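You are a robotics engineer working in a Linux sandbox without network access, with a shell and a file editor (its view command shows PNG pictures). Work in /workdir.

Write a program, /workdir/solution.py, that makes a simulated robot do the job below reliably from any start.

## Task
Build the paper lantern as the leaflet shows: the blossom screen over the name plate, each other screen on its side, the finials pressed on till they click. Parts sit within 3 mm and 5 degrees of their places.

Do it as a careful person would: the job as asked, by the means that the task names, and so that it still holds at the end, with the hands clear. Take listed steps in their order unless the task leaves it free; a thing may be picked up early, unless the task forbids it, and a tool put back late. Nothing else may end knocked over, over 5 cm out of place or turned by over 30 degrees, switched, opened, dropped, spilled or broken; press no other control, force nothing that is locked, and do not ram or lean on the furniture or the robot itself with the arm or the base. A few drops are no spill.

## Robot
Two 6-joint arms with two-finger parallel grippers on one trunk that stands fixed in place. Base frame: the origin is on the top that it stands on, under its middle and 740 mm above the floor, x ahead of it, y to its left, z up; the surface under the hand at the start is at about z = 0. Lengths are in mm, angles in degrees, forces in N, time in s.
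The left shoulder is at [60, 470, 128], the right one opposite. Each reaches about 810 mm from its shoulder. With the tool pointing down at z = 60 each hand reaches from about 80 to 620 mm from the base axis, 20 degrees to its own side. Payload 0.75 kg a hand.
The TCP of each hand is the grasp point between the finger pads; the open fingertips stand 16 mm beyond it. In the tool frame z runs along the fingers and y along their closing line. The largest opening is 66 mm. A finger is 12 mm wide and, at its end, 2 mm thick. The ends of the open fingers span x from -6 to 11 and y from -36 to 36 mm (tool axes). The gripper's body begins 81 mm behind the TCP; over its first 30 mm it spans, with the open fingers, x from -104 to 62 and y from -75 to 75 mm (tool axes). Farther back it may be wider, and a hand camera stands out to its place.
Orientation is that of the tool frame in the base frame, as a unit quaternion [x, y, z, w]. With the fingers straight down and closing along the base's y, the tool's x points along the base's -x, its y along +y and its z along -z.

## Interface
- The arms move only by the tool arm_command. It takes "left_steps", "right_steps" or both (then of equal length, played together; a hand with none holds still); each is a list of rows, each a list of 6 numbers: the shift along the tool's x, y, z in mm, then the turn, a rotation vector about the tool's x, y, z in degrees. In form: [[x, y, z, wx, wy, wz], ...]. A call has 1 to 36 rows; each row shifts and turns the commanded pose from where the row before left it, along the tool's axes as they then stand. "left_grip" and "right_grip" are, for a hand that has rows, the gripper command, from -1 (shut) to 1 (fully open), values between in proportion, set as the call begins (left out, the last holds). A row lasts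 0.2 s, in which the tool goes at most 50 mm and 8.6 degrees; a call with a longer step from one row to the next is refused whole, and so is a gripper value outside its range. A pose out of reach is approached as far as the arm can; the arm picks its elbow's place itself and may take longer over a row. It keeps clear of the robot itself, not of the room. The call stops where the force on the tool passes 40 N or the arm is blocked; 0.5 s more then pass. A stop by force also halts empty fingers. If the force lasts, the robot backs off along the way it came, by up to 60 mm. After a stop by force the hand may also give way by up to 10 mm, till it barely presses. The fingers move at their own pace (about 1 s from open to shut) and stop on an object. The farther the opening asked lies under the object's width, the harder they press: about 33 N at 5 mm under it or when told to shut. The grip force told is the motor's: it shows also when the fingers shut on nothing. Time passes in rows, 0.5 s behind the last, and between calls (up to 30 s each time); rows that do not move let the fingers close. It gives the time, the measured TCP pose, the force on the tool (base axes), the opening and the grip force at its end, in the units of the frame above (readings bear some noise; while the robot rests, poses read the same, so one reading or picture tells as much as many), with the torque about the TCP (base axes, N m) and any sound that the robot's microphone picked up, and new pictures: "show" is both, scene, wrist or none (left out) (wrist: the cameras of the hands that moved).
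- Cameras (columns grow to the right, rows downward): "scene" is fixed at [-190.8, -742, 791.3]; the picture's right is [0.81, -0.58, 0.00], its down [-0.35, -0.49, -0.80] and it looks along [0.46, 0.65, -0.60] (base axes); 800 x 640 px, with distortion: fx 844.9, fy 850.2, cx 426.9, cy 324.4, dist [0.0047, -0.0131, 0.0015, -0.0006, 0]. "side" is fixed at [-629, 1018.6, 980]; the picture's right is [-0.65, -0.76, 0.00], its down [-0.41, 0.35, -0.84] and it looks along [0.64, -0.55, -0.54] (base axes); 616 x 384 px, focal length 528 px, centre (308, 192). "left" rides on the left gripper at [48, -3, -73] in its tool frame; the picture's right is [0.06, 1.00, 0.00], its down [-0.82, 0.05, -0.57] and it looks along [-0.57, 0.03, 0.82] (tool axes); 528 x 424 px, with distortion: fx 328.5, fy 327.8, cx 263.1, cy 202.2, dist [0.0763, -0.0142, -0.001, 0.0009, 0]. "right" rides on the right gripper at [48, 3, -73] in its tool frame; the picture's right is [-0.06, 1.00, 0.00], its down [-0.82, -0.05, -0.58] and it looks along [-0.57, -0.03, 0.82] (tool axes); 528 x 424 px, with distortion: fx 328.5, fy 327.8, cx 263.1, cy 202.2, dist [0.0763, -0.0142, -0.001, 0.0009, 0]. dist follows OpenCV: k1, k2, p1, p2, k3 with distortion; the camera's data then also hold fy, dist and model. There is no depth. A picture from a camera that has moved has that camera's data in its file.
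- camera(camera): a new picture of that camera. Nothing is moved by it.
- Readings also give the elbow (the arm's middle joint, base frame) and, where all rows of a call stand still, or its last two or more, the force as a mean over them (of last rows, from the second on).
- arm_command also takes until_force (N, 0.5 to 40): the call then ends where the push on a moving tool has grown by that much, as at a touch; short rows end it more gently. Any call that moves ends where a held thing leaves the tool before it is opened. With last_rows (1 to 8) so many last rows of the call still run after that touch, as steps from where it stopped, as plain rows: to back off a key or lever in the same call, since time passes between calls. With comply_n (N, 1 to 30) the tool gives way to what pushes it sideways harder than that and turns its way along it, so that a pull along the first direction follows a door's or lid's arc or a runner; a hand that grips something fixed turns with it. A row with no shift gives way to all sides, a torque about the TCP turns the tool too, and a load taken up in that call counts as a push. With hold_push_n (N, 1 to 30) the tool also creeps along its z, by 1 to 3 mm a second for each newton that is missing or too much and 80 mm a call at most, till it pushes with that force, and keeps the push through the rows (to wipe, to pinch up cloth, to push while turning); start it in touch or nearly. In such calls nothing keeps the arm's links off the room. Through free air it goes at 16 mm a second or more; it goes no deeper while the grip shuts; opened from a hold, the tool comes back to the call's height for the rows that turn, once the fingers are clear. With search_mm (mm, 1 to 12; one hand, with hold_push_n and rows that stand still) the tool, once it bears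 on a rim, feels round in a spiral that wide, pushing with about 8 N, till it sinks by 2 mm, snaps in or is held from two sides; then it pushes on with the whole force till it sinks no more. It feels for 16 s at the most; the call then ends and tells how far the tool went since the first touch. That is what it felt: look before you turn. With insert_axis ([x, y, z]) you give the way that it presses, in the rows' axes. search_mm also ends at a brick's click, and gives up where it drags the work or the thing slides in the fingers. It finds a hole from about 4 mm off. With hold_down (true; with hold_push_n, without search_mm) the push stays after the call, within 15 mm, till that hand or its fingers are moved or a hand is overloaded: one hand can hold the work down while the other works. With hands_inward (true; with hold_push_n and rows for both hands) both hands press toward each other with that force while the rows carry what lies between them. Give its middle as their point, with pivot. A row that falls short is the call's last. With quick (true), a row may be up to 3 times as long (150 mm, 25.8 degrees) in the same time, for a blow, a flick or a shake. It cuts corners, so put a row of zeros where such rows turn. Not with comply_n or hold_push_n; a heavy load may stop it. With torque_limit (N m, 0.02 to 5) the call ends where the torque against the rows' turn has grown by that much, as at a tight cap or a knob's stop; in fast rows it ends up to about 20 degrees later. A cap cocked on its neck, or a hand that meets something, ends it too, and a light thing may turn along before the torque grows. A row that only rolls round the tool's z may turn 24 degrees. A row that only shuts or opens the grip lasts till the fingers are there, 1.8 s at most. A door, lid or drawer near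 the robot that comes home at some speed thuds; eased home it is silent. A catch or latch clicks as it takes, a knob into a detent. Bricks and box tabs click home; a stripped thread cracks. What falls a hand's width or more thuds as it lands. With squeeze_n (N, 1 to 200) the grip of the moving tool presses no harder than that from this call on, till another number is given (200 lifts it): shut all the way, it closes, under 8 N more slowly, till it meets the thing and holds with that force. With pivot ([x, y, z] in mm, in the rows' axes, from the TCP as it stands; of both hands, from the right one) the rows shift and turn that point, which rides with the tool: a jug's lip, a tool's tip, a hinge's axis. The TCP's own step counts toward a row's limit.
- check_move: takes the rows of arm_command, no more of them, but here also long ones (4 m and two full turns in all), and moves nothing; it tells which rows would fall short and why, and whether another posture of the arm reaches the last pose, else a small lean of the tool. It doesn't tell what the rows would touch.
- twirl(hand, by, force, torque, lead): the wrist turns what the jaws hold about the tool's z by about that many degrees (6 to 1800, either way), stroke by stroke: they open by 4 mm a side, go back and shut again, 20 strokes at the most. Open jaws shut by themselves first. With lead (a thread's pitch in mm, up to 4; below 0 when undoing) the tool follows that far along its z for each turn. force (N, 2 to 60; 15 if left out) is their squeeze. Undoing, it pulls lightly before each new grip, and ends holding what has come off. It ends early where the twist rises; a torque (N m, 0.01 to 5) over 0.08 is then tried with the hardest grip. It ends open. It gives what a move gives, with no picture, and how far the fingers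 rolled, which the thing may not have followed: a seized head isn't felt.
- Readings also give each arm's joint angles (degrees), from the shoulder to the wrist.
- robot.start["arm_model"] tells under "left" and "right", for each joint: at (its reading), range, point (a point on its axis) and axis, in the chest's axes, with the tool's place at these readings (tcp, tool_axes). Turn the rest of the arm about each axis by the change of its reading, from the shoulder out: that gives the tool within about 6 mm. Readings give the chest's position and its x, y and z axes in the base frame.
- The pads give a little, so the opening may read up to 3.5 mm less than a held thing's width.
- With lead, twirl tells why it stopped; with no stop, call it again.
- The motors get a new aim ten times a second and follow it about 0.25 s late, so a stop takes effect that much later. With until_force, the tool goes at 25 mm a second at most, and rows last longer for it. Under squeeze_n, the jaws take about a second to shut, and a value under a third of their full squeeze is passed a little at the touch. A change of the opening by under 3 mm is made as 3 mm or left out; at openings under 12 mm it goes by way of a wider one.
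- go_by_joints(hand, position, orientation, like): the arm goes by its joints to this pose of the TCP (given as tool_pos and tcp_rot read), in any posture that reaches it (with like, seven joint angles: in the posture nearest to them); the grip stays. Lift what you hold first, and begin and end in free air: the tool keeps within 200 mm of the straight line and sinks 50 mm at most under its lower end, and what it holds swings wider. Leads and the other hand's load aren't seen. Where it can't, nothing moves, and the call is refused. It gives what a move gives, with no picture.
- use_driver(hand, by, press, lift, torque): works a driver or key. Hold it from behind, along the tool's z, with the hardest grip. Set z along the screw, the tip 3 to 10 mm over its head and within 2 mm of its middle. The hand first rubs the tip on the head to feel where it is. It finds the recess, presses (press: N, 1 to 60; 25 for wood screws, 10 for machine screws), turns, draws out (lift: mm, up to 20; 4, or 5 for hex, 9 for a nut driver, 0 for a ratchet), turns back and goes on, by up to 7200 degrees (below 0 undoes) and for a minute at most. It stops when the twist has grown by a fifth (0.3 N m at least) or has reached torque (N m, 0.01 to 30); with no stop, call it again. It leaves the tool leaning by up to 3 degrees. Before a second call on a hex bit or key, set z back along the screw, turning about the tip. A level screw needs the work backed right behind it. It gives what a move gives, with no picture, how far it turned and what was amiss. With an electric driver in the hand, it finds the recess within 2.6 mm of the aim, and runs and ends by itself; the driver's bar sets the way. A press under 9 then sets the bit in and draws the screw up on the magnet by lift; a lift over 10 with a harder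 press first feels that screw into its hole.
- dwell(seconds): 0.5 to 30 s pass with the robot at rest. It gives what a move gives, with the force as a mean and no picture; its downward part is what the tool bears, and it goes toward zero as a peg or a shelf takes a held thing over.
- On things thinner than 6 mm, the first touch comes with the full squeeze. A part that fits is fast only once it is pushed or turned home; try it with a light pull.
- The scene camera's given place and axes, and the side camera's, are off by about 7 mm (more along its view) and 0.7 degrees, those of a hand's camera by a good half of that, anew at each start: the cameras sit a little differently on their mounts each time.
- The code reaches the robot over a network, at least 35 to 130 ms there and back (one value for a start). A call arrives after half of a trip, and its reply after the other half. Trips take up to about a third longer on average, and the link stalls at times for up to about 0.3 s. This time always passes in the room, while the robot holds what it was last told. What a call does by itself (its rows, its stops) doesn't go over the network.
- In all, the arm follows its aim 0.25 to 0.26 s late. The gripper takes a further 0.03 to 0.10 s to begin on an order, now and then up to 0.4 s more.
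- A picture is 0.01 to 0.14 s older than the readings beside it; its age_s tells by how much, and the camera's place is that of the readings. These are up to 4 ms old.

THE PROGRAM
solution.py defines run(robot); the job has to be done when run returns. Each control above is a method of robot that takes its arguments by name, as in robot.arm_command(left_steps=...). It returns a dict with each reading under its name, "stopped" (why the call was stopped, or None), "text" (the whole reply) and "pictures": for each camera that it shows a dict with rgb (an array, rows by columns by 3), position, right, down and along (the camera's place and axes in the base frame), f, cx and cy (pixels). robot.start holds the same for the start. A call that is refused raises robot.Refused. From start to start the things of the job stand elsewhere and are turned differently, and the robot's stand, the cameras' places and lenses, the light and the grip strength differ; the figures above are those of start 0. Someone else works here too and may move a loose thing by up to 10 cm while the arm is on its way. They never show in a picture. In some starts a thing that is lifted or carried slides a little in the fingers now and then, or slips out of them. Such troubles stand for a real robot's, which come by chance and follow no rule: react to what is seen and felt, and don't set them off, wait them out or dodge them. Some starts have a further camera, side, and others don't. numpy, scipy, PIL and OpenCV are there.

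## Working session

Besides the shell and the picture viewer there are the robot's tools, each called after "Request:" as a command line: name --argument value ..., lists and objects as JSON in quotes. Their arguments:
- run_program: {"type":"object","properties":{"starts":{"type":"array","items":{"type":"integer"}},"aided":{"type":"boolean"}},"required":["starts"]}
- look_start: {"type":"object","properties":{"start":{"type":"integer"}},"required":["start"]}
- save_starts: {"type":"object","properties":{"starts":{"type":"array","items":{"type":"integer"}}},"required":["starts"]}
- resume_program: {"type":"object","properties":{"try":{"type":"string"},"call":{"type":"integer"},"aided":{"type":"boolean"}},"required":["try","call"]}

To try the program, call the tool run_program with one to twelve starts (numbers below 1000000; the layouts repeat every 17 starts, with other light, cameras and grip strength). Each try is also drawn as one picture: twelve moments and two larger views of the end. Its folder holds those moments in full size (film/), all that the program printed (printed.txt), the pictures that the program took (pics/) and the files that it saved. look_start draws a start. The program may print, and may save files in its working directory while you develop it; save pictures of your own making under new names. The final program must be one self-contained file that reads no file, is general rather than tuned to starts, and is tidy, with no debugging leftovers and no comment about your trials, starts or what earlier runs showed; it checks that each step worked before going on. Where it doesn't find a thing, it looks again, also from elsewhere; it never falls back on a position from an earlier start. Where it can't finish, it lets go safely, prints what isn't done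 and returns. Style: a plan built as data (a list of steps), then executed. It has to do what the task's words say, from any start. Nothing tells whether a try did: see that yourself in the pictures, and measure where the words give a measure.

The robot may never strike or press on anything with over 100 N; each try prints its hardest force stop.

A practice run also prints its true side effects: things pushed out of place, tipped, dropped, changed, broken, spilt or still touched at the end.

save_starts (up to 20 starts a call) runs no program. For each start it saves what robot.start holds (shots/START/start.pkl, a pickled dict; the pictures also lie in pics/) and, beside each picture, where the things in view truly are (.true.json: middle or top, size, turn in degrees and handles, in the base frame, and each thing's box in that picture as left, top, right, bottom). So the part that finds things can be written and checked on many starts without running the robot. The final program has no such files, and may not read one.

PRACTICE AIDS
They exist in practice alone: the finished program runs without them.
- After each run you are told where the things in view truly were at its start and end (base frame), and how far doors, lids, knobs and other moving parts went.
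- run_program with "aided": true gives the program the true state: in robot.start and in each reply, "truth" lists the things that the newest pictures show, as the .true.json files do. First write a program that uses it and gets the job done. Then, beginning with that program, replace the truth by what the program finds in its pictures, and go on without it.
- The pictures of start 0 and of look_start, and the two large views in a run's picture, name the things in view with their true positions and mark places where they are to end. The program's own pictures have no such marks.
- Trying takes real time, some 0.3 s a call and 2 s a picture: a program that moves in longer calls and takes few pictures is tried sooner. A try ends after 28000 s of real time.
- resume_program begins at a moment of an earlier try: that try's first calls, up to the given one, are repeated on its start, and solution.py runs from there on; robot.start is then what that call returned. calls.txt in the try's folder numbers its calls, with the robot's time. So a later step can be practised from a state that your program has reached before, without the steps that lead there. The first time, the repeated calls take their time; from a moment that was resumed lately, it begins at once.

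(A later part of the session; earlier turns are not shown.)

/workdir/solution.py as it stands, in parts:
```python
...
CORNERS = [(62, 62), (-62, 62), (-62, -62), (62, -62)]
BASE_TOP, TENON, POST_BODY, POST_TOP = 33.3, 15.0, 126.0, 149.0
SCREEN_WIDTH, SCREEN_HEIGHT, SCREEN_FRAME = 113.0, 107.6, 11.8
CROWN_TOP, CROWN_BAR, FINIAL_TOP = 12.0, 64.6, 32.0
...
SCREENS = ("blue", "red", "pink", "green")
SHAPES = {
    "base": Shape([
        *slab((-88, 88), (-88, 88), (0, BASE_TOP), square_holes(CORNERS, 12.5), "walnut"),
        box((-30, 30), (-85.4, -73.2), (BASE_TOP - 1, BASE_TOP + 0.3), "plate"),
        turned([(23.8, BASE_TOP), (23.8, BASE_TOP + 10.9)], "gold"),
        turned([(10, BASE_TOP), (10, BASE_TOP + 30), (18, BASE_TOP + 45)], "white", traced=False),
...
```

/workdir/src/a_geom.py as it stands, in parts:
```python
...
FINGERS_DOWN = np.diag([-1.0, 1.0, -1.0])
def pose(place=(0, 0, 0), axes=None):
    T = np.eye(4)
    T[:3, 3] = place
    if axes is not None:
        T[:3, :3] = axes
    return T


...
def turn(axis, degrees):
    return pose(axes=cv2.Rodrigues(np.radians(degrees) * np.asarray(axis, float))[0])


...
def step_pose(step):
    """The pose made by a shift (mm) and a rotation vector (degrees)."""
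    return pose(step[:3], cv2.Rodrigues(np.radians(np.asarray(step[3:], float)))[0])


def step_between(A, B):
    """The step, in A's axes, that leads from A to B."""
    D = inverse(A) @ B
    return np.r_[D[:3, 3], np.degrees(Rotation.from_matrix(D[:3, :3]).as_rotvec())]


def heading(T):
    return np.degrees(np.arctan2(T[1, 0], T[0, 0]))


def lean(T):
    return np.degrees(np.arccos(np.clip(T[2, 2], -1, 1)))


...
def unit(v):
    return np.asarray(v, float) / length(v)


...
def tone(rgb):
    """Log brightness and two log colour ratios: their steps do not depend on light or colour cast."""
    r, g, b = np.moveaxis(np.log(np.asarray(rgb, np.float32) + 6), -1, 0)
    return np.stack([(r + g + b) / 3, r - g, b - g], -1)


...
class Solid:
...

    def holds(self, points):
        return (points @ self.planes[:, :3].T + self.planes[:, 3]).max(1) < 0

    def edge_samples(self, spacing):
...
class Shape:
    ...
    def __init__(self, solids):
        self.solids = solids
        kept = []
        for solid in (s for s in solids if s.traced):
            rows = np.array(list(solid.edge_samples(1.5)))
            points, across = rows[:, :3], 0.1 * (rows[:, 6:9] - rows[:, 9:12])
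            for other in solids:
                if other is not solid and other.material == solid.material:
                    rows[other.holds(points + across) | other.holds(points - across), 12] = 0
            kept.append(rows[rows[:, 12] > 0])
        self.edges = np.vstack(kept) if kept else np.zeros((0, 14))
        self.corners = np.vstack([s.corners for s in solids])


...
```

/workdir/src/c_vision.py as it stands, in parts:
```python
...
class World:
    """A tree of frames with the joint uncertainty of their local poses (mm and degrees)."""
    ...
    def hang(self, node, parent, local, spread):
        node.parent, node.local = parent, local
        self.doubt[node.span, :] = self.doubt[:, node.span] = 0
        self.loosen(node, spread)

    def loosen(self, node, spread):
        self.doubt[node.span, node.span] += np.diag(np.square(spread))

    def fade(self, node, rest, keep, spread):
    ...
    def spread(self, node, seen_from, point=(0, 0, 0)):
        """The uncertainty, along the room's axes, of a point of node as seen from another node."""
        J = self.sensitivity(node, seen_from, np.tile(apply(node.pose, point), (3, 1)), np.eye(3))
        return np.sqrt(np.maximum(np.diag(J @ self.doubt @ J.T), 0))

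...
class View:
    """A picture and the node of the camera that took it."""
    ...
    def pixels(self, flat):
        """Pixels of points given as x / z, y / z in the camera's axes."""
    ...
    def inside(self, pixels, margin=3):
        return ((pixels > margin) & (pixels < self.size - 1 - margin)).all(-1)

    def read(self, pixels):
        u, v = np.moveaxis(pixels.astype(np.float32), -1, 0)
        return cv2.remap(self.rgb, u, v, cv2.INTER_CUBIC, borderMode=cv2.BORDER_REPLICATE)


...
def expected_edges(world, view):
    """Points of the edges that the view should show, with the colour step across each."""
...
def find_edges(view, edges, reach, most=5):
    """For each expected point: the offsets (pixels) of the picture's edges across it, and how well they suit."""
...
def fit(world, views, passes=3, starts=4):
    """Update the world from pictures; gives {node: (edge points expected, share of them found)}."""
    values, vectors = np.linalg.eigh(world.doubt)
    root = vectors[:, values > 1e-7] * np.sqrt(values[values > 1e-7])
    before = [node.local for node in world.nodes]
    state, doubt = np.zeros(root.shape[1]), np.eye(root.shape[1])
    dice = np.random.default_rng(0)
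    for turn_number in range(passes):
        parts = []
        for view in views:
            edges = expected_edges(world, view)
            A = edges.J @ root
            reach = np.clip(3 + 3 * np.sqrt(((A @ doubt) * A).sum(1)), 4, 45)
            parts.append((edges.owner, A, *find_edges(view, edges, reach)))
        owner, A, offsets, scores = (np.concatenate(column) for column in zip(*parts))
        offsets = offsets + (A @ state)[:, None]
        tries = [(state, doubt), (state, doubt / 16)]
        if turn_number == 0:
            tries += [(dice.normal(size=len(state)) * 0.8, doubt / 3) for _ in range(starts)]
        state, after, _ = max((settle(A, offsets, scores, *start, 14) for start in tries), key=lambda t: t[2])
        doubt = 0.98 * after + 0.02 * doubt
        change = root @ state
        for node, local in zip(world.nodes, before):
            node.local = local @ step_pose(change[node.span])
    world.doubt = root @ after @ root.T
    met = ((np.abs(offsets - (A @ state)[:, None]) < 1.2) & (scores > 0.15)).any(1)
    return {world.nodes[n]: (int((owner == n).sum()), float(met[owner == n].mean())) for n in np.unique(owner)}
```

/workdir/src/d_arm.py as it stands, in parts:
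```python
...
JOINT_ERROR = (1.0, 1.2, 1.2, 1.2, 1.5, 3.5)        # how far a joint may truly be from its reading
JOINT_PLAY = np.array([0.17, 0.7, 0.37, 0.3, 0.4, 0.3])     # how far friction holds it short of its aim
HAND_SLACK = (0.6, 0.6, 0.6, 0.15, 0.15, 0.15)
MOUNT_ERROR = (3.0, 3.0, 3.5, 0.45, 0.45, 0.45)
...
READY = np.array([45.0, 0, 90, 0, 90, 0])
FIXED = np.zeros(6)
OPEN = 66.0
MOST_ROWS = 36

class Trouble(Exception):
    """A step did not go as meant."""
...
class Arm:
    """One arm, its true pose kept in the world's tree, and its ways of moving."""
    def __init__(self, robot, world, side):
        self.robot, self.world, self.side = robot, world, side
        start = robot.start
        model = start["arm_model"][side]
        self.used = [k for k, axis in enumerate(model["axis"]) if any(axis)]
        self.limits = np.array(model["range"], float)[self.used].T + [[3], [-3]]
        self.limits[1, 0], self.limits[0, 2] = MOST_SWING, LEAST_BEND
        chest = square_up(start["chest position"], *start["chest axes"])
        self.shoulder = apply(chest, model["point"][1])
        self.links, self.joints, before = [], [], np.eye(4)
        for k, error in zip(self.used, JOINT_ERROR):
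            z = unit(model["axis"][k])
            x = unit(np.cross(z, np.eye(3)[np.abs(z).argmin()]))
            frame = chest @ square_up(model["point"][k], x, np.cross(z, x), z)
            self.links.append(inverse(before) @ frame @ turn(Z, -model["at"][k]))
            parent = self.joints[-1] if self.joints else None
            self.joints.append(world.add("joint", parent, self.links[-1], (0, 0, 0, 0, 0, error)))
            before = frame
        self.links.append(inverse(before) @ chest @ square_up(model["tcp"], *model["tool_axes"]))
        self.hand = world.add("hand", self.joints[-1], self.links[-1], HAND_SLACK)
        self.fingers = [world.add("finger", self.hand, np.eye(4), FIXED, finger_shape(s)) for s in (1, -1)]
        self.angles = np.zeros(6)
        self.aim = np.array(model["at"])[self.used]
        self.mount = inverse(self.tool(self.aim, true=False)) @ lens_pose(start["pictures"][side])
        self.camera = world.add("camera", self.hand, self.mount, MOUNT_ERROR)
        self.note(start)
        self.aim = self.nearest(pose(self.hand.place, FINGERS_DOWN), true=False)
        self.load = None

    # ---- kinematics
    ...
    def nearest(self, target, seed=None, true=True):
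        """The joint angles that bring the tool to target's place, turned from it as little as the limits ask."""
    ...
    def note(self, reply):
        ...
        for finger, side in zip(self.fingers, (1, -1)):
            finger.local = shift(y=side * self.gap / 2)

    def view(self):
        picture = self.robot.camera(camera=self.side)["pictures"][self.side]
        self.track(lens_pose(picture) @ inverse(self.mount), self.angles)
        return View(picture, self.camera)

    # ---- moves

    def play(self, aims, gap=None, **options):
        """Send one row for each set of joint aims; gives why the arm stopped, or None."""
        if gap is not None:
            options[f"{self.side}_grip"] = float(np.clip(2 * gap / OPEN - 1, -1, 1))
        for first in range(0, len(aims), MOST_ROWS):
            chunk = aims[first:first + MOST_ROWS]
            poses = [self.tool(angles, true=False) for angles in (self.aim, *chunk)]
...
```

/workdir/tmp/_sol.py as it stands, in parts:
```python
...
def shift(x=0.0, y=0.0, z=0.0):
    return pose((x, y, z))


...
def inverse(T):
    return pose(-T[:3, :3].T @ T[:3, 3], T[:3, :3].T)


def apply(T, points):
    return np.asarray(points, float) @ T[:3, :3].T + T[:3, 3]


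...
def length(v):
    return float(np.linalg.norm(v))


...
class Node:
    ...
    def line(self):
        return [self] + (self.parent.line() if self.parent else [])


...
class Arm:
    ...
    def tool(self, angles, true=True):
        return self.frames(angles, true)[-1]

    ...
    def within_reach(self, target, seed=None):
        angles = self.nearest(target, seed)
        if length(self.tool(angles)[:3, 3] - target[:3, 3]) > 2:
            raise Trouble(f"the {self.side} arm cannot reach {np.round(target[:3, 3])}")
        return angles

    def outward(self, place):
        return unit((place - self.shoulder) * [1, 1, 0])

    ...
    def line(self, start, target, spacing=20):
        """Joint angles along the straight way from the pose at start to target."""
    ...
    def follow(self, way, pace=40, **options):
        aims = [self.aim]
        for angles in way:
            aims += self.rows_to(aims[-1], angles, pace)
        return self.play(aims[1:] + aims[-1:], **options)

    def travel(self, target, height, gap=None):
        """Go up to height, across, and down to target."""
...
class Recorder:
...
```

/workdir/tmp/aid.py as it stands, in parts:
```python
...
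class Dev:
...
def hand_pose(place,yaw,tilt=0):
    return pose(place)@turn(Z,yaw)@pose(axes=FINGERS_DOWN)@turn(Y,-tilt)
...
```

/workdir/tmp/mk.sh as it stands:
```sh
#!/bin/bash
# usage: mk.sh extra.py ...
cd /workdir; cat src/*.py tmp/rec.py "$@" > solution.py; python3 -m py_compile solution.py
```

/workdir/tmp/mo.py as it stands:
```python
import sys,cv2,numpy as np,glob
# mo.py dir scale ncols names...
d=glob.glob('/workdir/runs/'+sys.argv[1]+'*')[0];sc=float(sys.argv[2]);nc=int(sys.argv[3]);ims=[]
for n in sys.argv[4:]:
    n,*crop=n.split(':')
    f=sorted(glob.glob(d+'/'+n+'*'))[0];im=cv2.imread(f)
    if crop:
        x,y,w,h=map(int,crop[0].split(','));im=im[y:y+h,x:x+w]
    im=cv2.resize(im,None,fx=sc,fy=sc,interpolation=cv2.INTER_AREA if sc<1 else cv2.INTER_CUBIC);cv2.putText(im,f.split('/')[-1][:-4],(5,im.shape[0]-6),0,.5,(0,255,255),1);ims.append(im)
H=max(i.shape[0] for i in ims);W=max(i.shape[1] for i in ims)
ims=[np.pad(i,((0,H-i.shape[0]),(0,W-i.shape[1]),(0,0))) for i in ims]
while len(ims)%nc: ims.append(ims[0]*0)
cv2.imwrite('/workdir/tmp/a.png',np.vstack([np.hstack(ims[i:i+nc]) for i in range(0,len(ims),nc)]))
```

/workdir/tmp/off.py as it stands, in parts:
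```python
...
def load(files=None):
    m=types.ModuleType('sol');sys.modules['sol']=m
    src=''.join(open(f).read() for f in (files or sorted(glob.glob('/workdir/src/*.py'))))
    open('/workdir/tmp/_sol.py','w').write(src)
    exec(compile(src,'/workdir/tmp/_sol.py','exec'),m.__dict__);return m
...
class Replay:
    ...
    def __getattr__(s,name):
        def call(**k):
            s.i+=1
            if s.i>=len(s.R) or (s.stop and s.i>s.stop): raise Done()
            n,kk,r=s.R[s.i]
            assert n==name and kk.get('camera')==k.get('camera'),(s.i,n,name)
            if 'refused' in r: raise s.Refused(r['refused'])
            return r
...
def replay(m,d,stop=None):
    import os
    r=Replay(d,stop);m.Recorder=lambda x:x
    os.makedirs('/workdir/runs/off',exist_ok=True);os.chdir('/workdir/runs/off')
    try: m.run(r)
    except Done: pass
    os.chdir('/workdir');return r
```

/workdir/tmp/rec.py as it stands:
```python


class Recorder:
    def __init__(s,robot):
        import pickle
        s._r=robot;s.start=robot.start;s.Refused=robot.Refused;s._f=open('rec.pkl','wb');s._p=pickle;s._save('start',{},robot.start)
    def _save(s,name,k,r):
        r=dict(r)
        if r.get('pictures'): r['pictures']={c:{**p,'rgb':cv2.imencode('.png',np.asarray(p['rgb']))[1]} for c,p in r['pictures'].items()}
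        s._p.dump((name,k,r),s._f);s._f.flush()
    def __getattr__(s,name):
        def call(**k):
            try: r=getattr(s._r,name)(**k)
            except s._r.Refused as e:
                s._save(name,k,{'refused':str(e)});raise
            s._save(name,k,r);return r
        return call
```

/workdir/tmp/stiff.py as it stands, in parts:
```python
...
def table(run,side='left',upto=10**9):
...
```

```bash
cd /workdir; python3 - <<'EOF'
import pickle,numpy as np
np.set_printoptions(precision=2,suppress=True,linewidth=200)
for s in(1,4):
    o=pickle.load(open(f'runs/011_start{s}/lag.pkl','rb'))
    for k in range(9):
        r=[x for x in o if x[0]==k];S=np.array([x[2] for x in r]);lag=np.array([x[4] for x in r]);first=np.array([x[1]==6 for x in r])
        up=np.array([lag[S[:,j]>0,j].mean() for j in range(6)]);dn=np.array([lag[S[:,j]<0,j].mean() for j in range(6)])
        res=lag-np.where(S>0,up,dn)
        print(k,r[0][3][[0,1,2,4]].round(),'mid',(up+dn)/2,'half',(up-dn)/2,'sd',res.std(0),'first',(res*S)[first].mean(0))
EOF
```

```text
0 [ 44. -29. 119.  92.] mid [-0.12 -0.12  0.37  0.15 -0.87 -0.12] half [0.16 0.37 0.48 0.2  0.2  0.19] sd [0.16 0.08 0.1  0.09 0.12 0.18] first [ 0.04 -0.01  0.01  0.01 -0.05 -0.  ]
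1 [41. -5. 96. 92.] mid [ 0.04 -0.42  0.3   0.13 -0.8   0.06] half [0.11 0.47 0.39 0.2  0.22 0.21] sd [0.08 0.09 0.13 0.12 0.15 0.15] first [ 0.01 -0.06 -0.05  0.03 -0.06  0.03]
2 [63.  5. 82. 91.] mid [-0.04 -0.69  0.38  0.21 -0.88 -0.02] half [0.16 0.67 0.39 0.14 0.3  0.13] sd [0.08 0.1  0.18 0.13 0.1  0.15] first [ 0.02  0.03  0.14 -0.04  0.01  0.01]
3 [63. 22. 67. 92.] mid [-0.1  -1.07  0.45  0.21 -0.87 -0.07] half [0.17 0.86 0.34 0.2  0.27 0.21] sd [0.09 0.14 0.22 0.12 0.11 0.11] first [-0.11 -0.05  0.09 -0.04 -0.05 -0.04]
4 [46. 37. 56. 86.] mid [-0.03 -1.17  0.41  0.17 -0.79 -0.07] half [0.17 0.87 0.38 0.22 0.34 0.08] sd [0.07 0.2  0.34 0.1  0.2  0.09] first [ 0.05  0.06  0.06  0.   -0.05  0.07]
5 [41. 34. 71. 74.] mid [-0.02 -0.99  0.28  0.16 -0.82  0.03] half [0.12 0.83 0.36 0.15 0.13 0.21] sd [0.05 0.09 0.14 0.12 0.16 0.11] first [0.02 0.   0.02 0.05 0.04 0.  ]
6 [65. 23. 70. 63.] mid [-0.08 -1.18  0.62  0.45 -1.02 -0.19] half [0.17 0.79 0.21 0.16 0.2  0.18] sd [0.11 0.12 0.12 0.23 0.22 0.16] first [ 0.1   0.01 -0.    0.2   0.09  0.01]
7 [ 57.  31.  46. 112.] mid [-0.15 -1.75  1.86  0.1  -1.32 -0.74] half [ 0.2   0.99 -0.13  0.12  0.23  0.25] sd [0.07 0.19 0.43 0.09 0.28 0.12] first [-0.   -0.05  0.13 -0.05  0.06  0.07]
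8 [35. 10. 98. 67.] mid [-0.14 -0.55  0.38  0.28 -1.04 -0.32] half [0.19 0.72 0.34 0.17 0.23 0.1 ] sd [0.1  0.16 0.17 0.13 0.15 0.15] first [ 0.1   0.01  0.    0.1  -0.01 -0.06]
0 [ 44. -30. 119.  92.] mid [ 0.02 -0.1   0.31  0.06 -0.88  0.2 ] half [0.15 0.43 0.45 0.14 0.21 0.18] sd [0.18 0.1  0.12 0.12 0.1  0.22] first [0.1  0.02 0.06 0.08 0.06 0.05]
1 [41. -5. 96. 92.] mid [ 0.   -0.51  0.34  0.07 -0.93  0.14] half [0.14 0.54 0.44 0.09 0.22 0.19] sd [0.11 0.1  0.08 0.11 0.08 0.14] first [ 0.07  0.01 -0.02  0.06 -0.04  0.14]
2 [64.  5. 82. 91.] mid [-0.03 -0.74  0.39  0.11 -0.97  0.04] half [0.13 0.71 0.44 0.16 0.2  0.12] sd [0.08 0.08 0.09 0.12 0.09 0.18] first [-0.    0.06 -0.01  0.01  0.01  0.11]
3 [63. 22. 66. 92.] mid [-0.04 -0.96  0.32  0.12 -0.85  0.06] half [0.17 0.85 0.27 0.16 0.23 0.12] sd [0.09 0.14 0.24 0.14 0.19 0.11] first [ 0.04 -0.06  0.25  0.03 -0.04  0.05]
4 [46. 37. 56. 86.] mid [-0.   -1.13  0.42  0.12 -0.9   0.09] half [0.15 0.88 0.37 0.16 0.1  0.11] sd [0.08 0.12 0.14 0.09 0.15 0.14] first [-0.05  0.07  0.08  0.09 -0.07 -0.01]
5 [41. 34. 71. 74.] mid [ 0.07 -0.87  0.13  0.11 -0.83  0.26] half [0.2  0.88 0.45 0.08 0.29 0.1 ] sd [0.07 0.15 0.22 0.09 0.16 0.11] first [ 0.01  0.02 -0.    0.11 -0.09 -0.01]
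6 [65. 23. 70. 63.] mid [-0.02 -0.99  0.44  0.29 -1.19 -0.18] half [0.21 0.83 0.24 0.24 0.25 0.14] sd [0.05 0.12 0.15 0.09 0.29 0.13] first [-0.02  0.06  0.07 -0.03 -0.02  0.01]
7 [ 57.  31.  46. 113.] mid [ 0.01 -1.53  1.57 -0.02 -1.4  -0.55] half [ 0.2   0.96 -0.21  0.1   0.2   0.3 ] sd [0.09 0.15 0.37 0.12 0.32 0.13] first [ 0.02 -0.15  0.32  0.02 -0.03 -0.11]
8 [35. 10. 97. 67.] mid [ 0.13 -0.56  0.37  0.13 -1.19  0.04] half [0.2  0.77 0.4  0.16 0.27 0.08] sd [0.09 0.11 0.16 0.11 0.12 0.16] first [ 0.03  0.02 -0.01 -0.   -0.03  0.06]
```

```bash
cd /workdir; cat > tmp/e5.py <<'EOF'
import pickle,time
def droop(arm,q):
    r=length((arm.tool(q)[:3,3]-200*arm.tool(q)[:3,2]-arm.shoulder)[:2])
    return np.array([0,.46-.0029*r,.38,.12,-.87,0]),np.array([.16,.03+.0017*r,.38,.15,.23,.15])
def ease(arm,target,gain,k,pace=4,soft=.05):
    way=arm.line(arm.angles,target,10);mid,play=droop(arm,way[-1]);play=play*k
    before=start=arm.angles;lead=np.clip(arm.aim-arm.angles-mid-arm.bias,-play,play);aims=[]
    for q in way:
        lead=np.clip(lead+(q-before)/soft*play,-play,play);aims.append(q+mid+arm.bias+lead);before=q
    arm.follow(aims,pace)
    lag=arm.aim-arm.angles-mid
    moved=(arm.angles-start)*np.sign(lead)>.15
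    seen=np.where(moved,lag-lead,np.clip(arm.bias,lag-play,lag+play))
    arm.bias=arm.bias+gain*(seen-arm.bias)
def run(robot):
    robot=Recorder(robot);d=Dev(robot);L,R,w=d.left,d.right,d.world;out=[]
    R.travel(hand_pose((350,-480,250),0),250)
    rng=np.random.default_rng(1)
    P=[((200,330,200),0,0),((300,200,150),-40,0),((240,130,140),-60,0),((430,130,140),-90,0),((250,-60,200),-90,30),((230,40,250),-170,25),((300,30,145),-90,5)]
    for rep in range(2):
      for mode,(gain,k,soft) in enumerate([(1,1,.05),(.6,1,.05),(.6,.8,.1),(.35,1,.15)]):
        for j,(p,yaw,tilt) in enumerate(P):
            T=hand_pose(p+rng.normal(size=3)*[5,5,0],yaw,tilt);tip=apply(inverse(T),T[:3,3]-[0,0,108]);L.bias=np.zeros(6)
            q=L.within_reach(shift(z=30)@T);L.travel(shift(z=30)@T,250);E=[]
            for z in(16,9,4,0,-4):
                if z in(16,9): T=shift(*rng.normal(size=2)*.4)@T
                G=shift(z=z)@T;ease(L,G,gain,k,4,soft);u=L.outward(G[:3,3]);B=np.array([u,np.cross(Z,u),Z])
                E.append(B@(apply(L.hand.pose,tip)-apply(L.tool(L.within_reach(G)),tip)))
            out.append((mode,j,np.array(E)))
        pickle.dump(out,open('ease.pkl','wb'))
EOF
tmp/mk.sh tmp/aid.py tmp/e5.py
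```

```text
(no output)
```

Request:
run_program --starts '[1]' --aided true

```text
start 1: the program ran to its end; ended at 596 s after 337 calls; force stops 0; side effects: none; picture: runs/012_start1/film.png
truly, at the start (base frame, mm): lantern base middle [234.0, 127.0, 54.0], turned -90.0 degrees; grooved post middle [185.0, 342.0, 81.0], turned -90.0 degrees; grooved post middle [245.0, 342.0, 81.0], turned 0.0 degrees; grooved post middle [185.0, 287.0, 81.0], turned -90.0 degrees; grooved post middle [245.0, 287.0, 81.0], turned 180.0 degrees; pink blossom screen middle [250.0, -95.0, 59.0], turned -90.0 degrees; green bamboo screen middle [150.0, -95.0, 59.0], turned -90.0 degrees; red leaf screen middle [300.0, -95.0, 59.0], turned -90.0 degrees; blue snowflake screen middle [200.0, -95.0, 59.0], turned -90.0 degrees; crown frame middle [379.0, 315.0, 16.0], turned -93.0 degrees; finial middle [152.0, -219.0, 16.0], turned 174.0 degrees; finial middle [187.0, -282.0, 16.0], turned 174.0 degrees; finial middle [318.0, -196.0, 16.0], turned -179.0 degrees; finial middle [298.0, -292.0, 16.0], turned -167.0 degrees; lantern leaflet middle [606.0, 540.0, 133.0], turned -89.0 degrees
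truly, at the end (base frame, mm): lantern base middle [234.0, 127.0, 54.0], turned -90.0 degrees; grooved post middle [185.0, 342.0, 81.0], turned -90.0 degrees; grooved post middle [245.0, 342.0, 81.0], turned 0.0 degrees; grooved post middle [185.0, 287.0, 81.0], turned -90.0 degrees; grooved post middle [245.0, 287.0, 81.0], turned 180.0 degrees; pink blossom screen middle [250.0, -95.0, 59.0], turned -90.0 degrees; green bamboo screen middle [150.0, -95.0, 59.0], turned -90.0 degrees; red leaf screen middle [300.0, -95.0, 59.0], turned -90.0 degrees; blue snowflake screen middle [200.0, -95.0, 59.0], turned -90.0 degrees; crown frame middle [379.0, 315.0, 16.0], turned -93.0 degrees; finial middle [152.0, -219.0, 16.0], turned 174.0 degrees; finial middle [187.0, -282.0, 16.0], turned 174.0 degrees; finial middle [298.0, -292.0, 16.0], turned -167.0 degrees
left mount [ 49.69  -2.43 -71.61]
right mount [ 46.51   4.08 -73.56]
```

```bash
cd /workdir; python3 - <<'EOF'
import pickle,numpy as np,glob
np.set_printoptions(precision=2,suppress=True,linewidth=200)
o=pickle.load(open(glob.glob('runs/012*/ease.pkl')[0],'rb'))
for m in range(4):
    E=np.array([e for a,j,e in o if a==m]);print('mode',m,len(E))
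    for c,n in enumerate('rtz'): print('  ',n,'mean',E[...,c].mean(0),'rms',np.sqrt((E[...,c]**2).mean(0)),'max',np.abs(E[...,c]).max(0))
EOF
```

```text
mode 0 14
   r mean [-0.13  0.44 -0.34 -0.06  0.03] rms [1.19 0.97 0.77 0.75 0.63] max [2.7  1.64 1.57 1.33 1.46]
   t mean [-0.56 -0.13 -0.01  0.19 -0.07] rms [1.08 0.83 0.49 0.96 0.58] max [2.52 1.76 0.81 2.65 1.39]
   z mean [-1.38  0.16 -0.47  0.24 -0.34] rms [1.76 0.95 1.43 1.11 1.33] max [3.8 2.5 4.4 2.1 2.9]
mode 1 14
   r mean [-0.48  0.09  0.08 -0.07 -0.05] rms [1.11 0.6  0.58 0.46 0.72] max [1.93 0.94 1.61 0.85 1.41]
   t mean [-0.52 -0.49 -0.08 -0.36  0.46] rms [1.   1.12 0.73 0.92 0.84] max [2.61 1.94 1.54 1.58 2.15]
   z mean [-1.95 -0.75 -0.73 -0.34  0.09] rms [2.57 1.12 1.32 0.9  0.59] max [5.19 3.1  3.3  1.8  1.3 ]
mode 2 14
   r mean [-0.51  0.58  0.03  0.27  0.05] rms [1.29 0.77 0.58 0.5  0.34] max [2.37 1.29 1.35 1.2  0.57]
   t mean [-0.47 -0.76 -0.51  0.03  0.09] rms [1.03 1.05 0.87 0.53 0.55] max [2.69 2.12 2.49 1.24 1.25]
   z mean [-2.23 -0.23  0.08  0.41  0.06] rms [3.04 1.17 1.04 0.87 0.52] max [5.59 2.51 2.6  1.8  1.3 ]
mode 3 14
   r mean [-0.24  0.14  0.18 -0.44 -0.06] rms [1.06 1.14 0.85 0.83 0.68] max [1.97 2.28 1.57 1.69 1.22]
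   t mean [-0.87 -0.95 -0.63 -0.41 -0.24] rms [1.2  1.12 0.76 0.71 0.44] max [2.1  1.89 1.64 2.19 1.12]
   z mean [-2.93 -1.47 -1.61 -0.86 -0.51] rms [3.29 2.02 2.41 1.15 1.16] max [5.4 3.5 5.5 2.2 2.4]
```

```bash
cd /workdir
python3 - <<'EOF'
s=open('/workdir/src/d_arm.py').read()
s=s.replace('''JOINT_PLAY = np.array([0.17, 0.7, 0.37, 0.3, 0.4, 0.3])     # how far friction holds it short of its aim
''','')
s=s.replace('''        self.load = None
''','''        self.bias, self.load = np.zeros(6), None
''')
old=s[s.index('    # ---- moves'):]
new='''    def body(self, gap):
        """Points that outline the hand, and what it holds, in the tool's axes."""
        finger = np.array([(x * (5 + 0.28 * back) + 2.4 - 0.08 * back, gap / 2 + y * (1.7 + 0.45 * back), 16 - back)
                           for x in (-1, 0, 1) for y in (0.2, 1) for back in range(0, 57, 8)])
        return np.vstack([finger, finger * [1, -1, 1], HOUSING])

    # ---- moves

    def droop(self, angles):
        """By how much each joint rests short of its aim: what weight does, and what friction adds either way."""
        T = self.tool(angles)
        reach = length((T[:3, 3] - WRIST * T[:3, 2] - self.shoulder)[:2])
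        weight = np.array([0, 0.46 - 0.0029 * reach, 0.38, 0.12, -0.87, 0]) * [1, 1, 1, 0, 1, 1]
        return weight, np.array([0.13, 0.0014 * reach, 0.3, 0.12, 0.18, 0.12])

    def forget_aim(self):
        self.aim, self.bias = self.angles + self.droop(self.angles)[0], np.zeros(6)

    def play(self, aims, gap=None, **options):
        """Send one row for each set of joint aims; raises Trouble if the arm is stopped or falls short."""
        if gap is not None:
            options[f"{self.side}_grip"] = float(np.clip(2 * gap / OPEN - 1, -1, 1))
        for first in range(0, len(aims), MOST_ROWS):
            chunk = aims[first:first + MOST_ROWS]
            poses = [self.tool(angles, true=False) for angles in (self.aim, *chunk)]
            options[f"{self.side}_steps"] = [step_between(A, B).tolist() for A, B in zip(poses, poses[1:])]
            reply = self.robot.arm_command(**options)
            self.note(reply)
            self.aim = chunk[-1]
            if reply["stopped"] or f"{self.side} hand out of reach" in self.text:
                self.forget_aim()
                raise Trouble(f"the {self.side} arm did not get through: {reply['stopped'] or 'out of reach'}")

    def rows_to(self, start, end, pace):
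        """Joint aims from start to end, no more than pace mm a row."""
        count = 1
        while True:
            aims = np.linspace(start, end, count + 1)
            poses = [self.tool(angles, true=False) for angles in aims]
            steps = np.array([step_between(A, B) for A, B in zip(poses, poses[1:])]).reshape(-1, 2, 3)
            excess = (np.linalg.norm(steps, axis=2) / [pace, 7.5]).max()
            if excess <= 1:
                return list(aims[1:])
            count = int(np.ceil(count * excess))

    def line(self, start, target, spacing=30):
        """Joint angles along the straight way from the pose at start to target."""
        T = self.tool(start)
        step = step_between(T, target)
        count = int(max(length(step[:3]) / spacing, length(step[3:]) / 7)) + 1
        way = [start]
        for k in range(1, count + 1):
            way.append(self.within_reach(T @ step_pose(step * k / count), way[-1]))
        return way[1:]

    def follow(self, way, pace, **options):
        aims = [self.aim]
        for angles in way:
            aims += self.rows_to(aims[-1], np.clip(angles, *(self.limits + [[-1.2], [1.2]])), pace)
        self.play(aims[1:] + aims[-1:], **options)

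    def travel(self, target, height, gap=None):
        """Go up till the hand and its load are above height, then across, and down to target."""
        points = self.body(self.gap)
        if self.load:
            points = np.vstack([points, apply(self.load.local, self.load.shape.corners)])

        def raised(T):
            return shift(z=max(0, height - apply(T, points)[:, 2].min())) @ T

        up = self.line(self.angles, raised(self.hand.pose))
        end = self.within_reach(target, READY)
        down = self.line(end, raised(self.tool(end)))[::-1]
        self.follow([angles + self.droop(angles)[0] for angles in (*up, *down, end)], 35, gap=gap)
        weight, friction = self.droop(self.angles)
        self.bias = np.zeros(6)
        if np.any(np.abs(self.aim - self.angles - weight) > friction + 1.5):
            self.forget_aim()

    def ease(self, target, pace=4, free=True, **options):
        """Go straight and slowly to target, leading each joint by its friction; in free air, learn its bias."""
        way = self.line(self.angles, target, 10)
        weight, friction = self.droop(way[-1])
        start = before = self.angles
        lead = np.clip(self.aim - start - weight - self.bias, -friction, friction)
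        aims = []
        for angles in way:
            lead = np.clip(lead + (angles - before) / 0.1 * friction, -friction, friction)
            aims.append(angles + weight + self.bias + lead)
            before = angles
        self.follow(aims, pace, **options)
        if free:
            lag = self.aim - self.angles - weight
            slid = (self.angles - start) * np.sign(lead) > 0.15
            seen = np.where(slid, lag - lead, np.clip(self.bias, lag - friction, lag + friction))
            self.bias = np.clip(self.bias + 0.6 * (seen - self.bias), -2, 2)

    def set_gap(self, gap, **options):
        self.play([self.aim] * 6, gap, **options)
'''
s=s.replace(old,new)
s=s.replace('''OPEN = 66.0
''','''OPEN, WRIST = 66.0, 200.0
HOUSING = np.array([*itertools.product(np.linspace(-104, 62, 9), np.linspace(-75, 75, 8), (-81, -111)),
                    *itertools.product((38, 58), (-12, 0, 12), [-66])])
''')
s=s.replace("0.38, 0.12, -0.87, 0]) * [1, 1, 1, 0, 1, 1]","0.38, 0, -0.87, 0])")
open('/workdir/src/d_arm.py','w').write(s)

s=open('/workdir/src/c_vision.py').read()
s=s.replace('''    def loosen(self, node, spread):
        self.doubt[node.span, node.span] += np.diag(np.square(spread))
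''','''    def loosen(self, node, spread, frame=np.eye(4)):
        """Add to a node's uncertainty; spread is given in a frame that rides on the node."""
        R = frame[:3, :3]
        root = np.block([[R, np.radians(np.cross(frame[:3, 3], R.T).T)], [0 * R, R]]) * spread
        self.doubt[node.span, node.span] += root @ root.T
''')
s=s.replace('''    met = ((np.abs(offsets - (A @ state)[:, None]) < 1.2) & (scores > 0.15)).any(1)
    return {world.nodes[n]: (int((owner == n).sum()), float(met[owner == n].mean())) for n in np.unique(owner)}
''','''

Support = namedtuple("Support", "expected share")


def support(world, views):
    """For each node: how many of its edge points the views should show, and what share of them they do."""
    owners, met = [], []
    for view in views:
        edges = expected_edges(world, view)
        offsets, scores = find_edges(view, edges, np.full(len(edges.owner), 4.0))
        found = ((np.abs(offsets) < 1.2) & (scores > 0.15)).any(1)
        counts = found | ~view.shaded(edges.pixel)
        owners.append(edges.owner[counts])
        met.append(found[counts])
    owners, met = np.concatenate(owners), np.concatenate(met)
    return {node: Support(int((owners == n).sum()), met[owners == n].sum() / max((owners == n).sum(), 1))
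            for n, node in enumerate(world.nodes)}
''')
s=s.replace('''"""Update the world from pictures; gives {node: (edge points expected, share of them found)}."""''','''"""Update the world from pictures."""''')
s=s.replace('''            parts.append((edges.owner, A, *find_edges(view, edges, reach)))
        owner, A, offsets, scores =''','''            parts.append((A, *find_edges(view, edges, reach)))
        A, offsets, scores =''')
s=s.replace('''    def read(self, pixels):''','''    def shaded(self, pixels):
        """Whether the robot's own black parts fill the picture at these pixels."""
        u, v = np.round(pixels).astype(int).T
        tones = tone(self.rgb[v, u])
        return (tones[:, 0] < 4.45) & (np.abs(tones[:, 1:]).max(1) < 0.2)

    def read(self, pixels):''')
open('/workdir/src/c_vision.py','w').write(s)
EOF
cat > src/f_work.py <<'EOF'


# ---------------------------------------------------------------- how each kind of part is handled

def hand_pose(place, yaw, tilt=0):
    """Fingers down at place, the camera looking towards yaw, the fingertips swung that way by tilt."""
    return pose(place) @ turn(Z, yaw) @ pose(axes=FINGERS_DOWN) @ turn(Y, -tilt)


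def up(T, height):
    return shift(z=height) @ T


# grasps: hand poses in the part's axes; width, opening: finger gaps; symmetry: degrees after which it is alike;
# lift: how far it is drawn straight out; stages: heights over its seat at which it meets something, highest first
Handling = namedtuple("Handling", "grasps width opening symmetry lift stages")
HANDLING = {
    "post": Handling([hand_pose((0, 0, 108), yaw, tilt) for yaw in range(0, 360, 90)
                      for tilt in (0, 8, -8, 16, -16, 24, -24)], 20, 36, 360, 25, [TENON]),
    "crown": Handling([turn(Z, side) @ hand_pose((0, CROWN_BAR, 18), yaw, tilt) for side in range(0, 360, 90)
                       for yaw in (0, 180) for tilt in (0, 12)], 28.7, 44, 90, 25, [POST_TOP - POST_BODY]),
    "finial": Handling([hand_pose((0, 0, 21), yaw, tilt) for yaw in range(0, 360, 20)
                        for tilt in (0, 10, -10, 20, -20, 30)], 22.8, 38, 20, 25, [11]),
    **dict.fromkeys(SCREENS, Handling(
        [turn(Z, yaw) @ hand_pose((-along, 0, SCREEN_HEIGHT - 2), 0, tilt) for yaw in (0, 180)
         for along in (18, 28) for tilt in (10, 18, 26, 34, 42)], 6, 26, 180, 30,
        [POST_TOP - TENON, POST_BODY - TENON])),
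}
FLAT = np.array([1.0, 1, 0, 0, 0, 0.6])             # the ways a thing can move on the table
SLIDING = np.array([1.0, 0.1, 1, 0.15, 0.8, 0.15])  # the ways it can move between the pads


class Workshop:
    """The robot with its knowledge of the table, and the things it can do there."""

    def __init__(self, robot):
        self.world = World()
        self.left, self.right = (Arm(robot, self.world, side) for side in ("left", "right"))
        self.things = []
        for arm in (self.left, self.right):
            fit(self.world, [View(robot.start["pictures"][arm.side], arm.camera)], starts=8)

    def add(self, name, parent, local, spread):
        self.things.append(self.world.add(name, parent, local, spread, SHAPES[name]))
        return self.things[-1]

    def named(self, name):
        return [thing for thing in self.things if thing.name == name]

    @property
    def base(self):
        return self.named("base")[0]

    def other(self, arm):
        return self.right if arm is self.left else self.left

    def standing(self):
        """The things that are known and that no hand holds."""
        return [t for t in self.things if t.shape and t not in (self.left.load, self.right.load)]

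    # ---- room to move

    def safe_height(self):
        return 22 + max([150] + [apply(t.pose, t.shape.corners)[:, 2].max() for t in self.standing()])

    def room(self, points, ignore=None):
        """How far points keep from all that stands on the table."""
        least = 60.0
        for thing in self.standing():
            local = apply(inverse(thing.pose), points)
            corners = thing.shape.corners
            local = local[((local > corners.min(0) - least) & (local < corners.max(0) + least)).all(1)]
            if thing is not ignore and len(local):
                least = min(least, *(solid.distance(local).min() for solid in thing.shape.solids))
        return least

    def go(self, arm, target, gap=None):
        arm.travel(target, self.safe_height(), gap)

    def park(self, arm):
        """Draw an arm back to its own side of the table."""
        place = arm.shoulder + [230, -0.1 * arm.shoulder[1], 130]
        if length(arm.hand.place - place) > 40:
            self.go(arm, hand_pose(place, 0))

    # ---- looking

    def look(self, *arms):
        views = [arm.view() for arm in arms]
        for thing in self.standing():
            if thing.parent is None and "rack" not in thing.name:
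                self.world.loosen(thing, 0.3 * FLAT)
        for arm in (self.left, self.right):
            if arm.load:
                self.world.loosen(arm.load, 0.7 * SLIDING, inverse(arm.load.local))
        fit(self.world, views)
        self.views, self.seen = views, support(self.world, views)

    def eye_pose(self, arm, point, distance, yaw, tilt):
        """A hand pose whose camera sees point clear of the fingers."""
        T = hand_pose((0, 0, 0), yaw, tilt)
        T[:3, 3] = point - distance * (T @ turn(Y, -16))[:3, 2] - apply(T, arm.camera.local[:3, 3])
        return T

    def watch(self, arm, point, across=None):
        """Bring arm's camera to where it sees point well, if possible square to the direction across."""
        ahead = np.degrees(np.arctan2(*arm.outward(point)[1::-1]))
        options = []
        for swing, tilt, distance in itertools.product(range(-40, 41, 20), (25, 35, 45), (240, 280, 330)):
            T = self.eye_pose(arm, point, distance, ahead + swing, tilt)
            sight = unit(point - (T @ arm.camera.local)[:3, 3])
            cost = abs(swing) / 40 + abs(tilt - 45) / 10 + distance / 40
            options.append((cost + (0 if across is None else 6 * abs(sight @ across)), T, sight))
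        for _, T, sight in sorted(options, key=lambda option: option[0]):
            ray = point - np.outer(np.arange(40, 220, 8), sight)
            if arm.strain(T) < 1 and self.room(apply(T, arm.body(OPEN))) > 25 and self.room(ray) > 0:
                return self.go(arm, T, OPEN)
        self.go(arm, self.eye_pose(arm, point, 360, ahead, 25), OPEN)

    # ---- choosing a grasp

    def awkwardness(self, arm, hand, rise, handling, part):
        """What speaks against having the hand at this pose and up to rise above it."""
        angles = arm.nearest(hand, READY)
        strain = max(arm.strain(hand), arm.strain(up(hand, rise)))
        if strain > 20:
            return np.inf
        body = arm.body(handling.opening)
        room = self.room(np.vstack([apply(up(hand, rise * k), body) for k in (0, 0.5, 1)]), part)
        return 4 * strain + 6 * max(0, 6 - room) + abs(angles[5]) / 30 + max(0, 50 - angles[2]) / 5

    def best_grasp(self, arm, part, seat=None):
        """The cost, the grasp and the one of seat's equivalents that suit arm best for bringing part there."""
        handling, known = HANDLING[part.name], {}

        def putting(hand):
            key = np.round(hand, 2).tobytes()
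            if key not in known:
                known[key] = 2 * self.awkwardness(arm, hand, handling.stages[0] + 10, handling, part)
            return known[key]

        seats = [seat @ turn(Z, degrees) for degrees in range(0, 360, handling.symmetry)]
        best = (np.inf, None, None)
        for grasp in sorted(handling.grasps, key=lambda grasp: -lean(grasp)):
            cost = (180 - lean(grasp)) / 3
            if cost < best[0]:
                cost += self.awkwardness(arm, part.pose @ grasp, handling.lift, handling, part)
            if cost < best[0]:
                chosen = min(seats, key=lambda S: putting(S @ grasp))
                best = min(best, (cost + putting(chosen @ grasp), grasp, chosen), key=lambda option: option[0])
        return best

    # ---- taking and putting

    def check_hold(self, arm):
        width = HANDLING[arm.load.name].width
        if not width - 3.8 < arm.gap < width + 2.5:
            raise Trouble(f"the fingers do not hold the {arm.load.name}")

    def take(self, arm, part, grasp):
        handling = HANDLING[part.name]
        self.go(arm, up(part.pose @ grasp, 75), handling.opening)
        self.look(arm)
        arm.ease(up(part.pose @ grasp, 38), 12)
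        self.look(arm)
        arm.ease(up(part.pose @ grasp, 20), 8)
        arm.ease(up(part.pose @ grasp, 8), 6)
        arm.ease(part.pose @ grasp, free=False)
        print("TAKE", part.name, step_between(part.pose @ grasp, arm.hand.pose))
        arm.set_gap(0)
        offset = step_between(arm.hand.pose, part.pose @ grasp) * [1, 0, 1, 0, 1, 0]
        self.world.hang(part, arm.hand, step_pose(offset) @ inverse(grasp), FIXED)
        self.world.loosen(part, (1, 0.6, 1, 0.8, 1.5, 1.2), grasp)
        arm.load = part
        self.check_hold(arm)
        arm.ease(up(arm.hand.pose, handling.lift), 6, free=False)
        self.look(arm)
        print("  in hand", step_between(np.eye(4), part.local @ grasp), arm.gap)

    def let_go(self, arm, parent):
        part = arm.load
        arm.set_gap(HANDLING[part.name].opening)
        self.world.hang(part, parent, inverse(parent.pose) @ part.pose if parent else part.pose, (1, 1, 1.5, 1, 1, 1))
        arm.load = None
        arm.ease(up(arm.hand.pose, 55), 10, free=False)

    def insert(self, arm, seat):
        """Lower what arm holds into its seat, given in the base's axes."""
        part, watcher = arm.load, self.other(arm)
        stages = HANDLING[part.name].stages

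        def hand_at(height):
            return up(self.base.pose @ seat @ inverse(part.local), height)

        def miss():
            return step_between(self.base.pose @ seat, part.pose)

        self.go(arm, hand_at(stages[0] + 30))
        self.watch(watcher, up(self.base.pose @ seat, stages[-1])[:3, 3],
                   (self.base.pose @ seat)[:3, 0] if part.name in SCREENS else None)
        self.world.loosen(part, 3 * SLIDING, inverse(part.local))
        self.look(arm, watcher)
        arm.ease(hand_at(stages[0] + 16))
        for stage in stages:
            for height in (9, 4.5, 3, 2.5, 2):
                arm.ease(hand_at(stage + height))
                self.look(arm, watcher)
                print("  hover", stage, height, miss(), self.world.spread(part, self.base))
                if height < 5 and length(miss()[:2]) < 0.9:
                    break
        for height in [h for h in (stages[-1] - 7, 60, 20) if 3 < h < stages[-1]] + [0] * (part.name != "finial"):
            arm.ease(hand_at(height), free=False)
            self.look(arm, watcher)
            print("  down", height, miss(), arm.force)
        if part.name == "finial":
            self.press(arm)
            self.look(arm, watcher)
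            print("  pressed", miss(), arm.force)
        self.let_go(arm, self.base)
        self.look(arm, watcher)
        print("SEATED", part.name, miss())

    def press(self, arm):
        axis = (arm.hand.pose[:3, :3].T @ -Z).tolist()
        for force in (8, 16, 24, 30):
            arm.play([arm.aim] * 8, hold_push_n=force, insert_axis=axis)
            print(force, arm.hand.place, arm.force, [l for l in arm.text.split("\n") if not l.startswith(("left_", "right", "chest"))])
        arm.forget_aim()

    def put_down(self, arm, place):
        part = arm.load
        self.go(arm, up(place @ inverse(part.local), 30))
        self.look(arm)
        for height in (14, 6, 1.5):
            arm.ease(up(place @ inverse(part.local), height))
        arm.ease(up(place @ inverse(part.local), -0.5), free=False)
        print("PUT", step_between(place, part.pose), arm.force)
        self.let_go(arm, None)
        self.look(arm)

    def fit_part(self, part, seat):
        arm = self.left
        if part.name == "finial":
            spot = shift(420, 0)
            self.park(self.left)
            cost, grasp, chosen = self.best_grasp(self.right, part, spot)
            print("relay", cost)
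            self.take(self.right, part, grasp)
            self.put_down(self.right, chosen)
        cost, grasp, chosen = self.best_grasp(arm, part, self.base.pose @ seat)
        print("grasp", part.name, round(cost, 1), 180 - lean(grasp), grasp[:3, 3])
        seat = inverse(self.base.pose) @ chosen
        if length(part.place - self.right.hand.place) < 330:
            self.park(self.right)
        self.take(arm, part, grasp)
        self.insert(arm, seat)
EOF
python3 - <<'EOF'
s=open('/workdir/src/a_geom.py').read()
s=s.replace('''    def holds(self, points):
        return (points @ self.planes[:, :3].T + self.planes[:, 3]).max(1) < 0
''','''    def distance(self, points):
        """How far points lie outside, at the least; below zero inside."""
        return (points @ self.planes[:, :3].T + self.planes[:, 3]).max(1)
''').replace("rows[other.holds(points + across) | other.holds(points - across), 12] = 0","rows[np.minimum(other.distance(points + across), other.distance(points - across)) < 0, 12] = 0")
open('/workdir/src/a_geom.py','w').write(s)
EOF
cat > tmp/dev.py <<'EOF'


import pickle,time,os
np.set_printoptions(precision=2,suppress=True,linewidth=200)
def overlay(world,view,sc=2):
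    e=expected_edges(world,view)
    o,s=find_edges(view,e,np.full(len(e.owner),4.))
    ok=((np.abs(o)<1.2)&(s>.15)).any(1)
    im=cv2.resize((255*(np.clip(view.rgb,0,255)/255)**.75).astype('u1')[...,::-1].copy(),None,fx=sc,fy=sc,interpolation=cv2.INTER_CUBIC)
    for p,k in zip(e.pixel,ok):
        cv2.circle(im,tuple(np.round(((p+.5)*sc-.5)*16).astype(int)),16,(0,255,0) if k else (255,0,255),-1,cv2.LINE_AA,4)
    return im
_look=Workshop.look
def _dev_look(s,*arms,**k):
    r=_look(s,*arms,**k);n=s.left.robot.count
    print('look',n,''.join(a.side[0] for a in arms),' '.join(f'{t.name}:{a}/{b:.2f}' for t,(a,b) in s.seen.items() if a>5 and t.name!='finger'))
    for a,v in zip(arms,s.views): cv2.imwrite(f'o{n:03d}_{a.side}.jpg',overlay(s.world,v))
    return r
Workshop.look=_dev_look
def flat_pose(x,y,z,a): return shift(x,y,z)@turn(Z,a)
def seed_truth(s,T):
    f=[2,2,0,0,0,1.5]
    g=lambda k:[t for t in T if k in t['name']]
    P=lambda t:flat_pose(*t['centre'][:2],t['foot_top_z'][0],t['yaw'])
    s.add('base',None,P(g('base')[0]),f)
    c=np.mean([t['centre'] for t in g('post')],0);r=s.add('post rack',None,shift(*c[:2]),f)
    for t in g('post'): s.add('post',r,inverse(r.pose)@P(t),[.5,.5,0,.2,.2,.5])
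    c=np.mean([t['centre'] for t in g('screen')],0);r=s.add('screen rack',None,shift(*c[:2]),f)
    for k in SCREENS: s.add(k,r,inverse(r.pose)@P(g(k+' ')[0]),[.5,.5,0,.5,0,.3])
    s.add('crown',None,P(g('crown')[0]),f)
    for t in g('finial'): s.add('finial',None,P(t),[2,2,0,0,0,0])
def offs(arm): return np.array([heading(inverse(l@turn(Z,a))@j.local) for l,a,j in zip(arm.links,arm.angles,arm.joints)])
class _P(pickle.Pickler):
    def persistent_id(s,o):
        if isinstance(o,Recorder): return 'robot'
        if isinstance(o,type) and globals().get(o.__name__) is o: return 'c:'+o.__name__
        for k,v in SHAPES.items():
            if o is v: return 's:'+k
def dump_state(shop,extra=None):
    v,shop.views=getattr(shop,'views',None),None
    _P(open(f'state{shop.left.robot.count}.pkl','wb')).dump((shop,extra));shop.views=v
def load_state(f,robot):
    class U(pickle.Unpickler):
        def persistent_load(s,k): return robot if k=='robot' else globals()[k[2:]] if k[0]=='c' else SHAPES[k[2:]]
    return U(open(f,'rb')).load()
EOF
python3 - <<'EOF'
s=open('/workdir/tmp/rec.py').read()
s=s.replace("s._r=robot;","s.count=0;s._r=robot;").replace("        def call(**k):\n","        def call(**k):\n            s.count+=1\n")
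open('/workdir/tmp/rec.py','w').write(s)
EOF
cat > tmp/e6.py <<'EOF'
def run(robot):
    robot=Recorder(robot);s=Workshop(robot);L,R=s.left,s.right
    seed_truth(s,robot.start['truth'])
    s.go(R,s.eye_pose(R,s.named('screen rack')[0].place,330,65,15));s.look(R)
    s.go(R,s.eye_pose(R,s.base.place,330,70,35));s.look(R)
    s.go(L,s.eye_pose(L,s.named('crown')[0].place,330,-25,0));s.look(L)
    s.go(L,s.eye_pose(L,s.base.place,330,-60,10));s.look(L,R)
    steps=[(s.named('post')[i],shift(*CORNERS[k],BASE_TOP-TENON)@turn(Z,180+90*k)) for i,k in zip((3,2,1,0),(0,3,1,2))]
    steps+=[(s.named(c)[0],turn(Z,90*k)@shift(62,0,BASE_TOP)@turn(Z,90)) for c,k in(('blue',2),('red',1),('pink',3),('green',0))]
    top=BASE_TOP-TENON+POST_BODY
    steps+=[(s.named('crown')[0],shift(z=top))]+[(f,shift(*c,top+CROWN_TOP)) for f,c in zip(s.named('finial'),CORNERS)]
    for i,(p,S) in enumerate(steps):
        dump_state(s,steps[i:]);s.fit_part(p,S)
    print(offs(L),offs(R))
EOF
tmp/mk.sh tmp/dev.py tmp/e6.py; cat > tmp/fake.py <<'EOF'
from off import *
m=load(['solution.py'])
import json
class R: start=pickle.load(open('shots/1/start.pkl','rb'))
s=m.Workshop(R);m.seed_truth(s,json.load(open(glob.glob('shots/1/pics/*scene.true.json')[0]))['things'])
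for p,S in [(s.named('post')[0],m.shift(62,62,18)),(s.named('green')[0],m.shift(62,0,33)@m.turn(m.Z,90)),(s.named('crown')[0],m.shift(0,0,144))]:
    t=time.time();c,g,S=s.best_grasp(s.left,p,s.base.pose@S);print(c,180-m.lean(g),g[:3,3],time.time()-t)
t=time.time();c,g,S=s.best_grasp(s.right,s.named('finial')[0],m.shift(420,0));print(c,180-m.lean(g),time.time()-t)
EOF
python3 tmp/fake.py
```

```text
3.493338764112282 0.0 [  0.   0. 108.] 0.07060074806213379
52.07094308755312 18.0 [-28.    0.  105.6] 0.2593512535095215
2.237599263613256 0.0 [64.6 -0.  18. ] 0.07481646537780762
4.0904065972025645 10.000000000000085 0.7168374061584473
```

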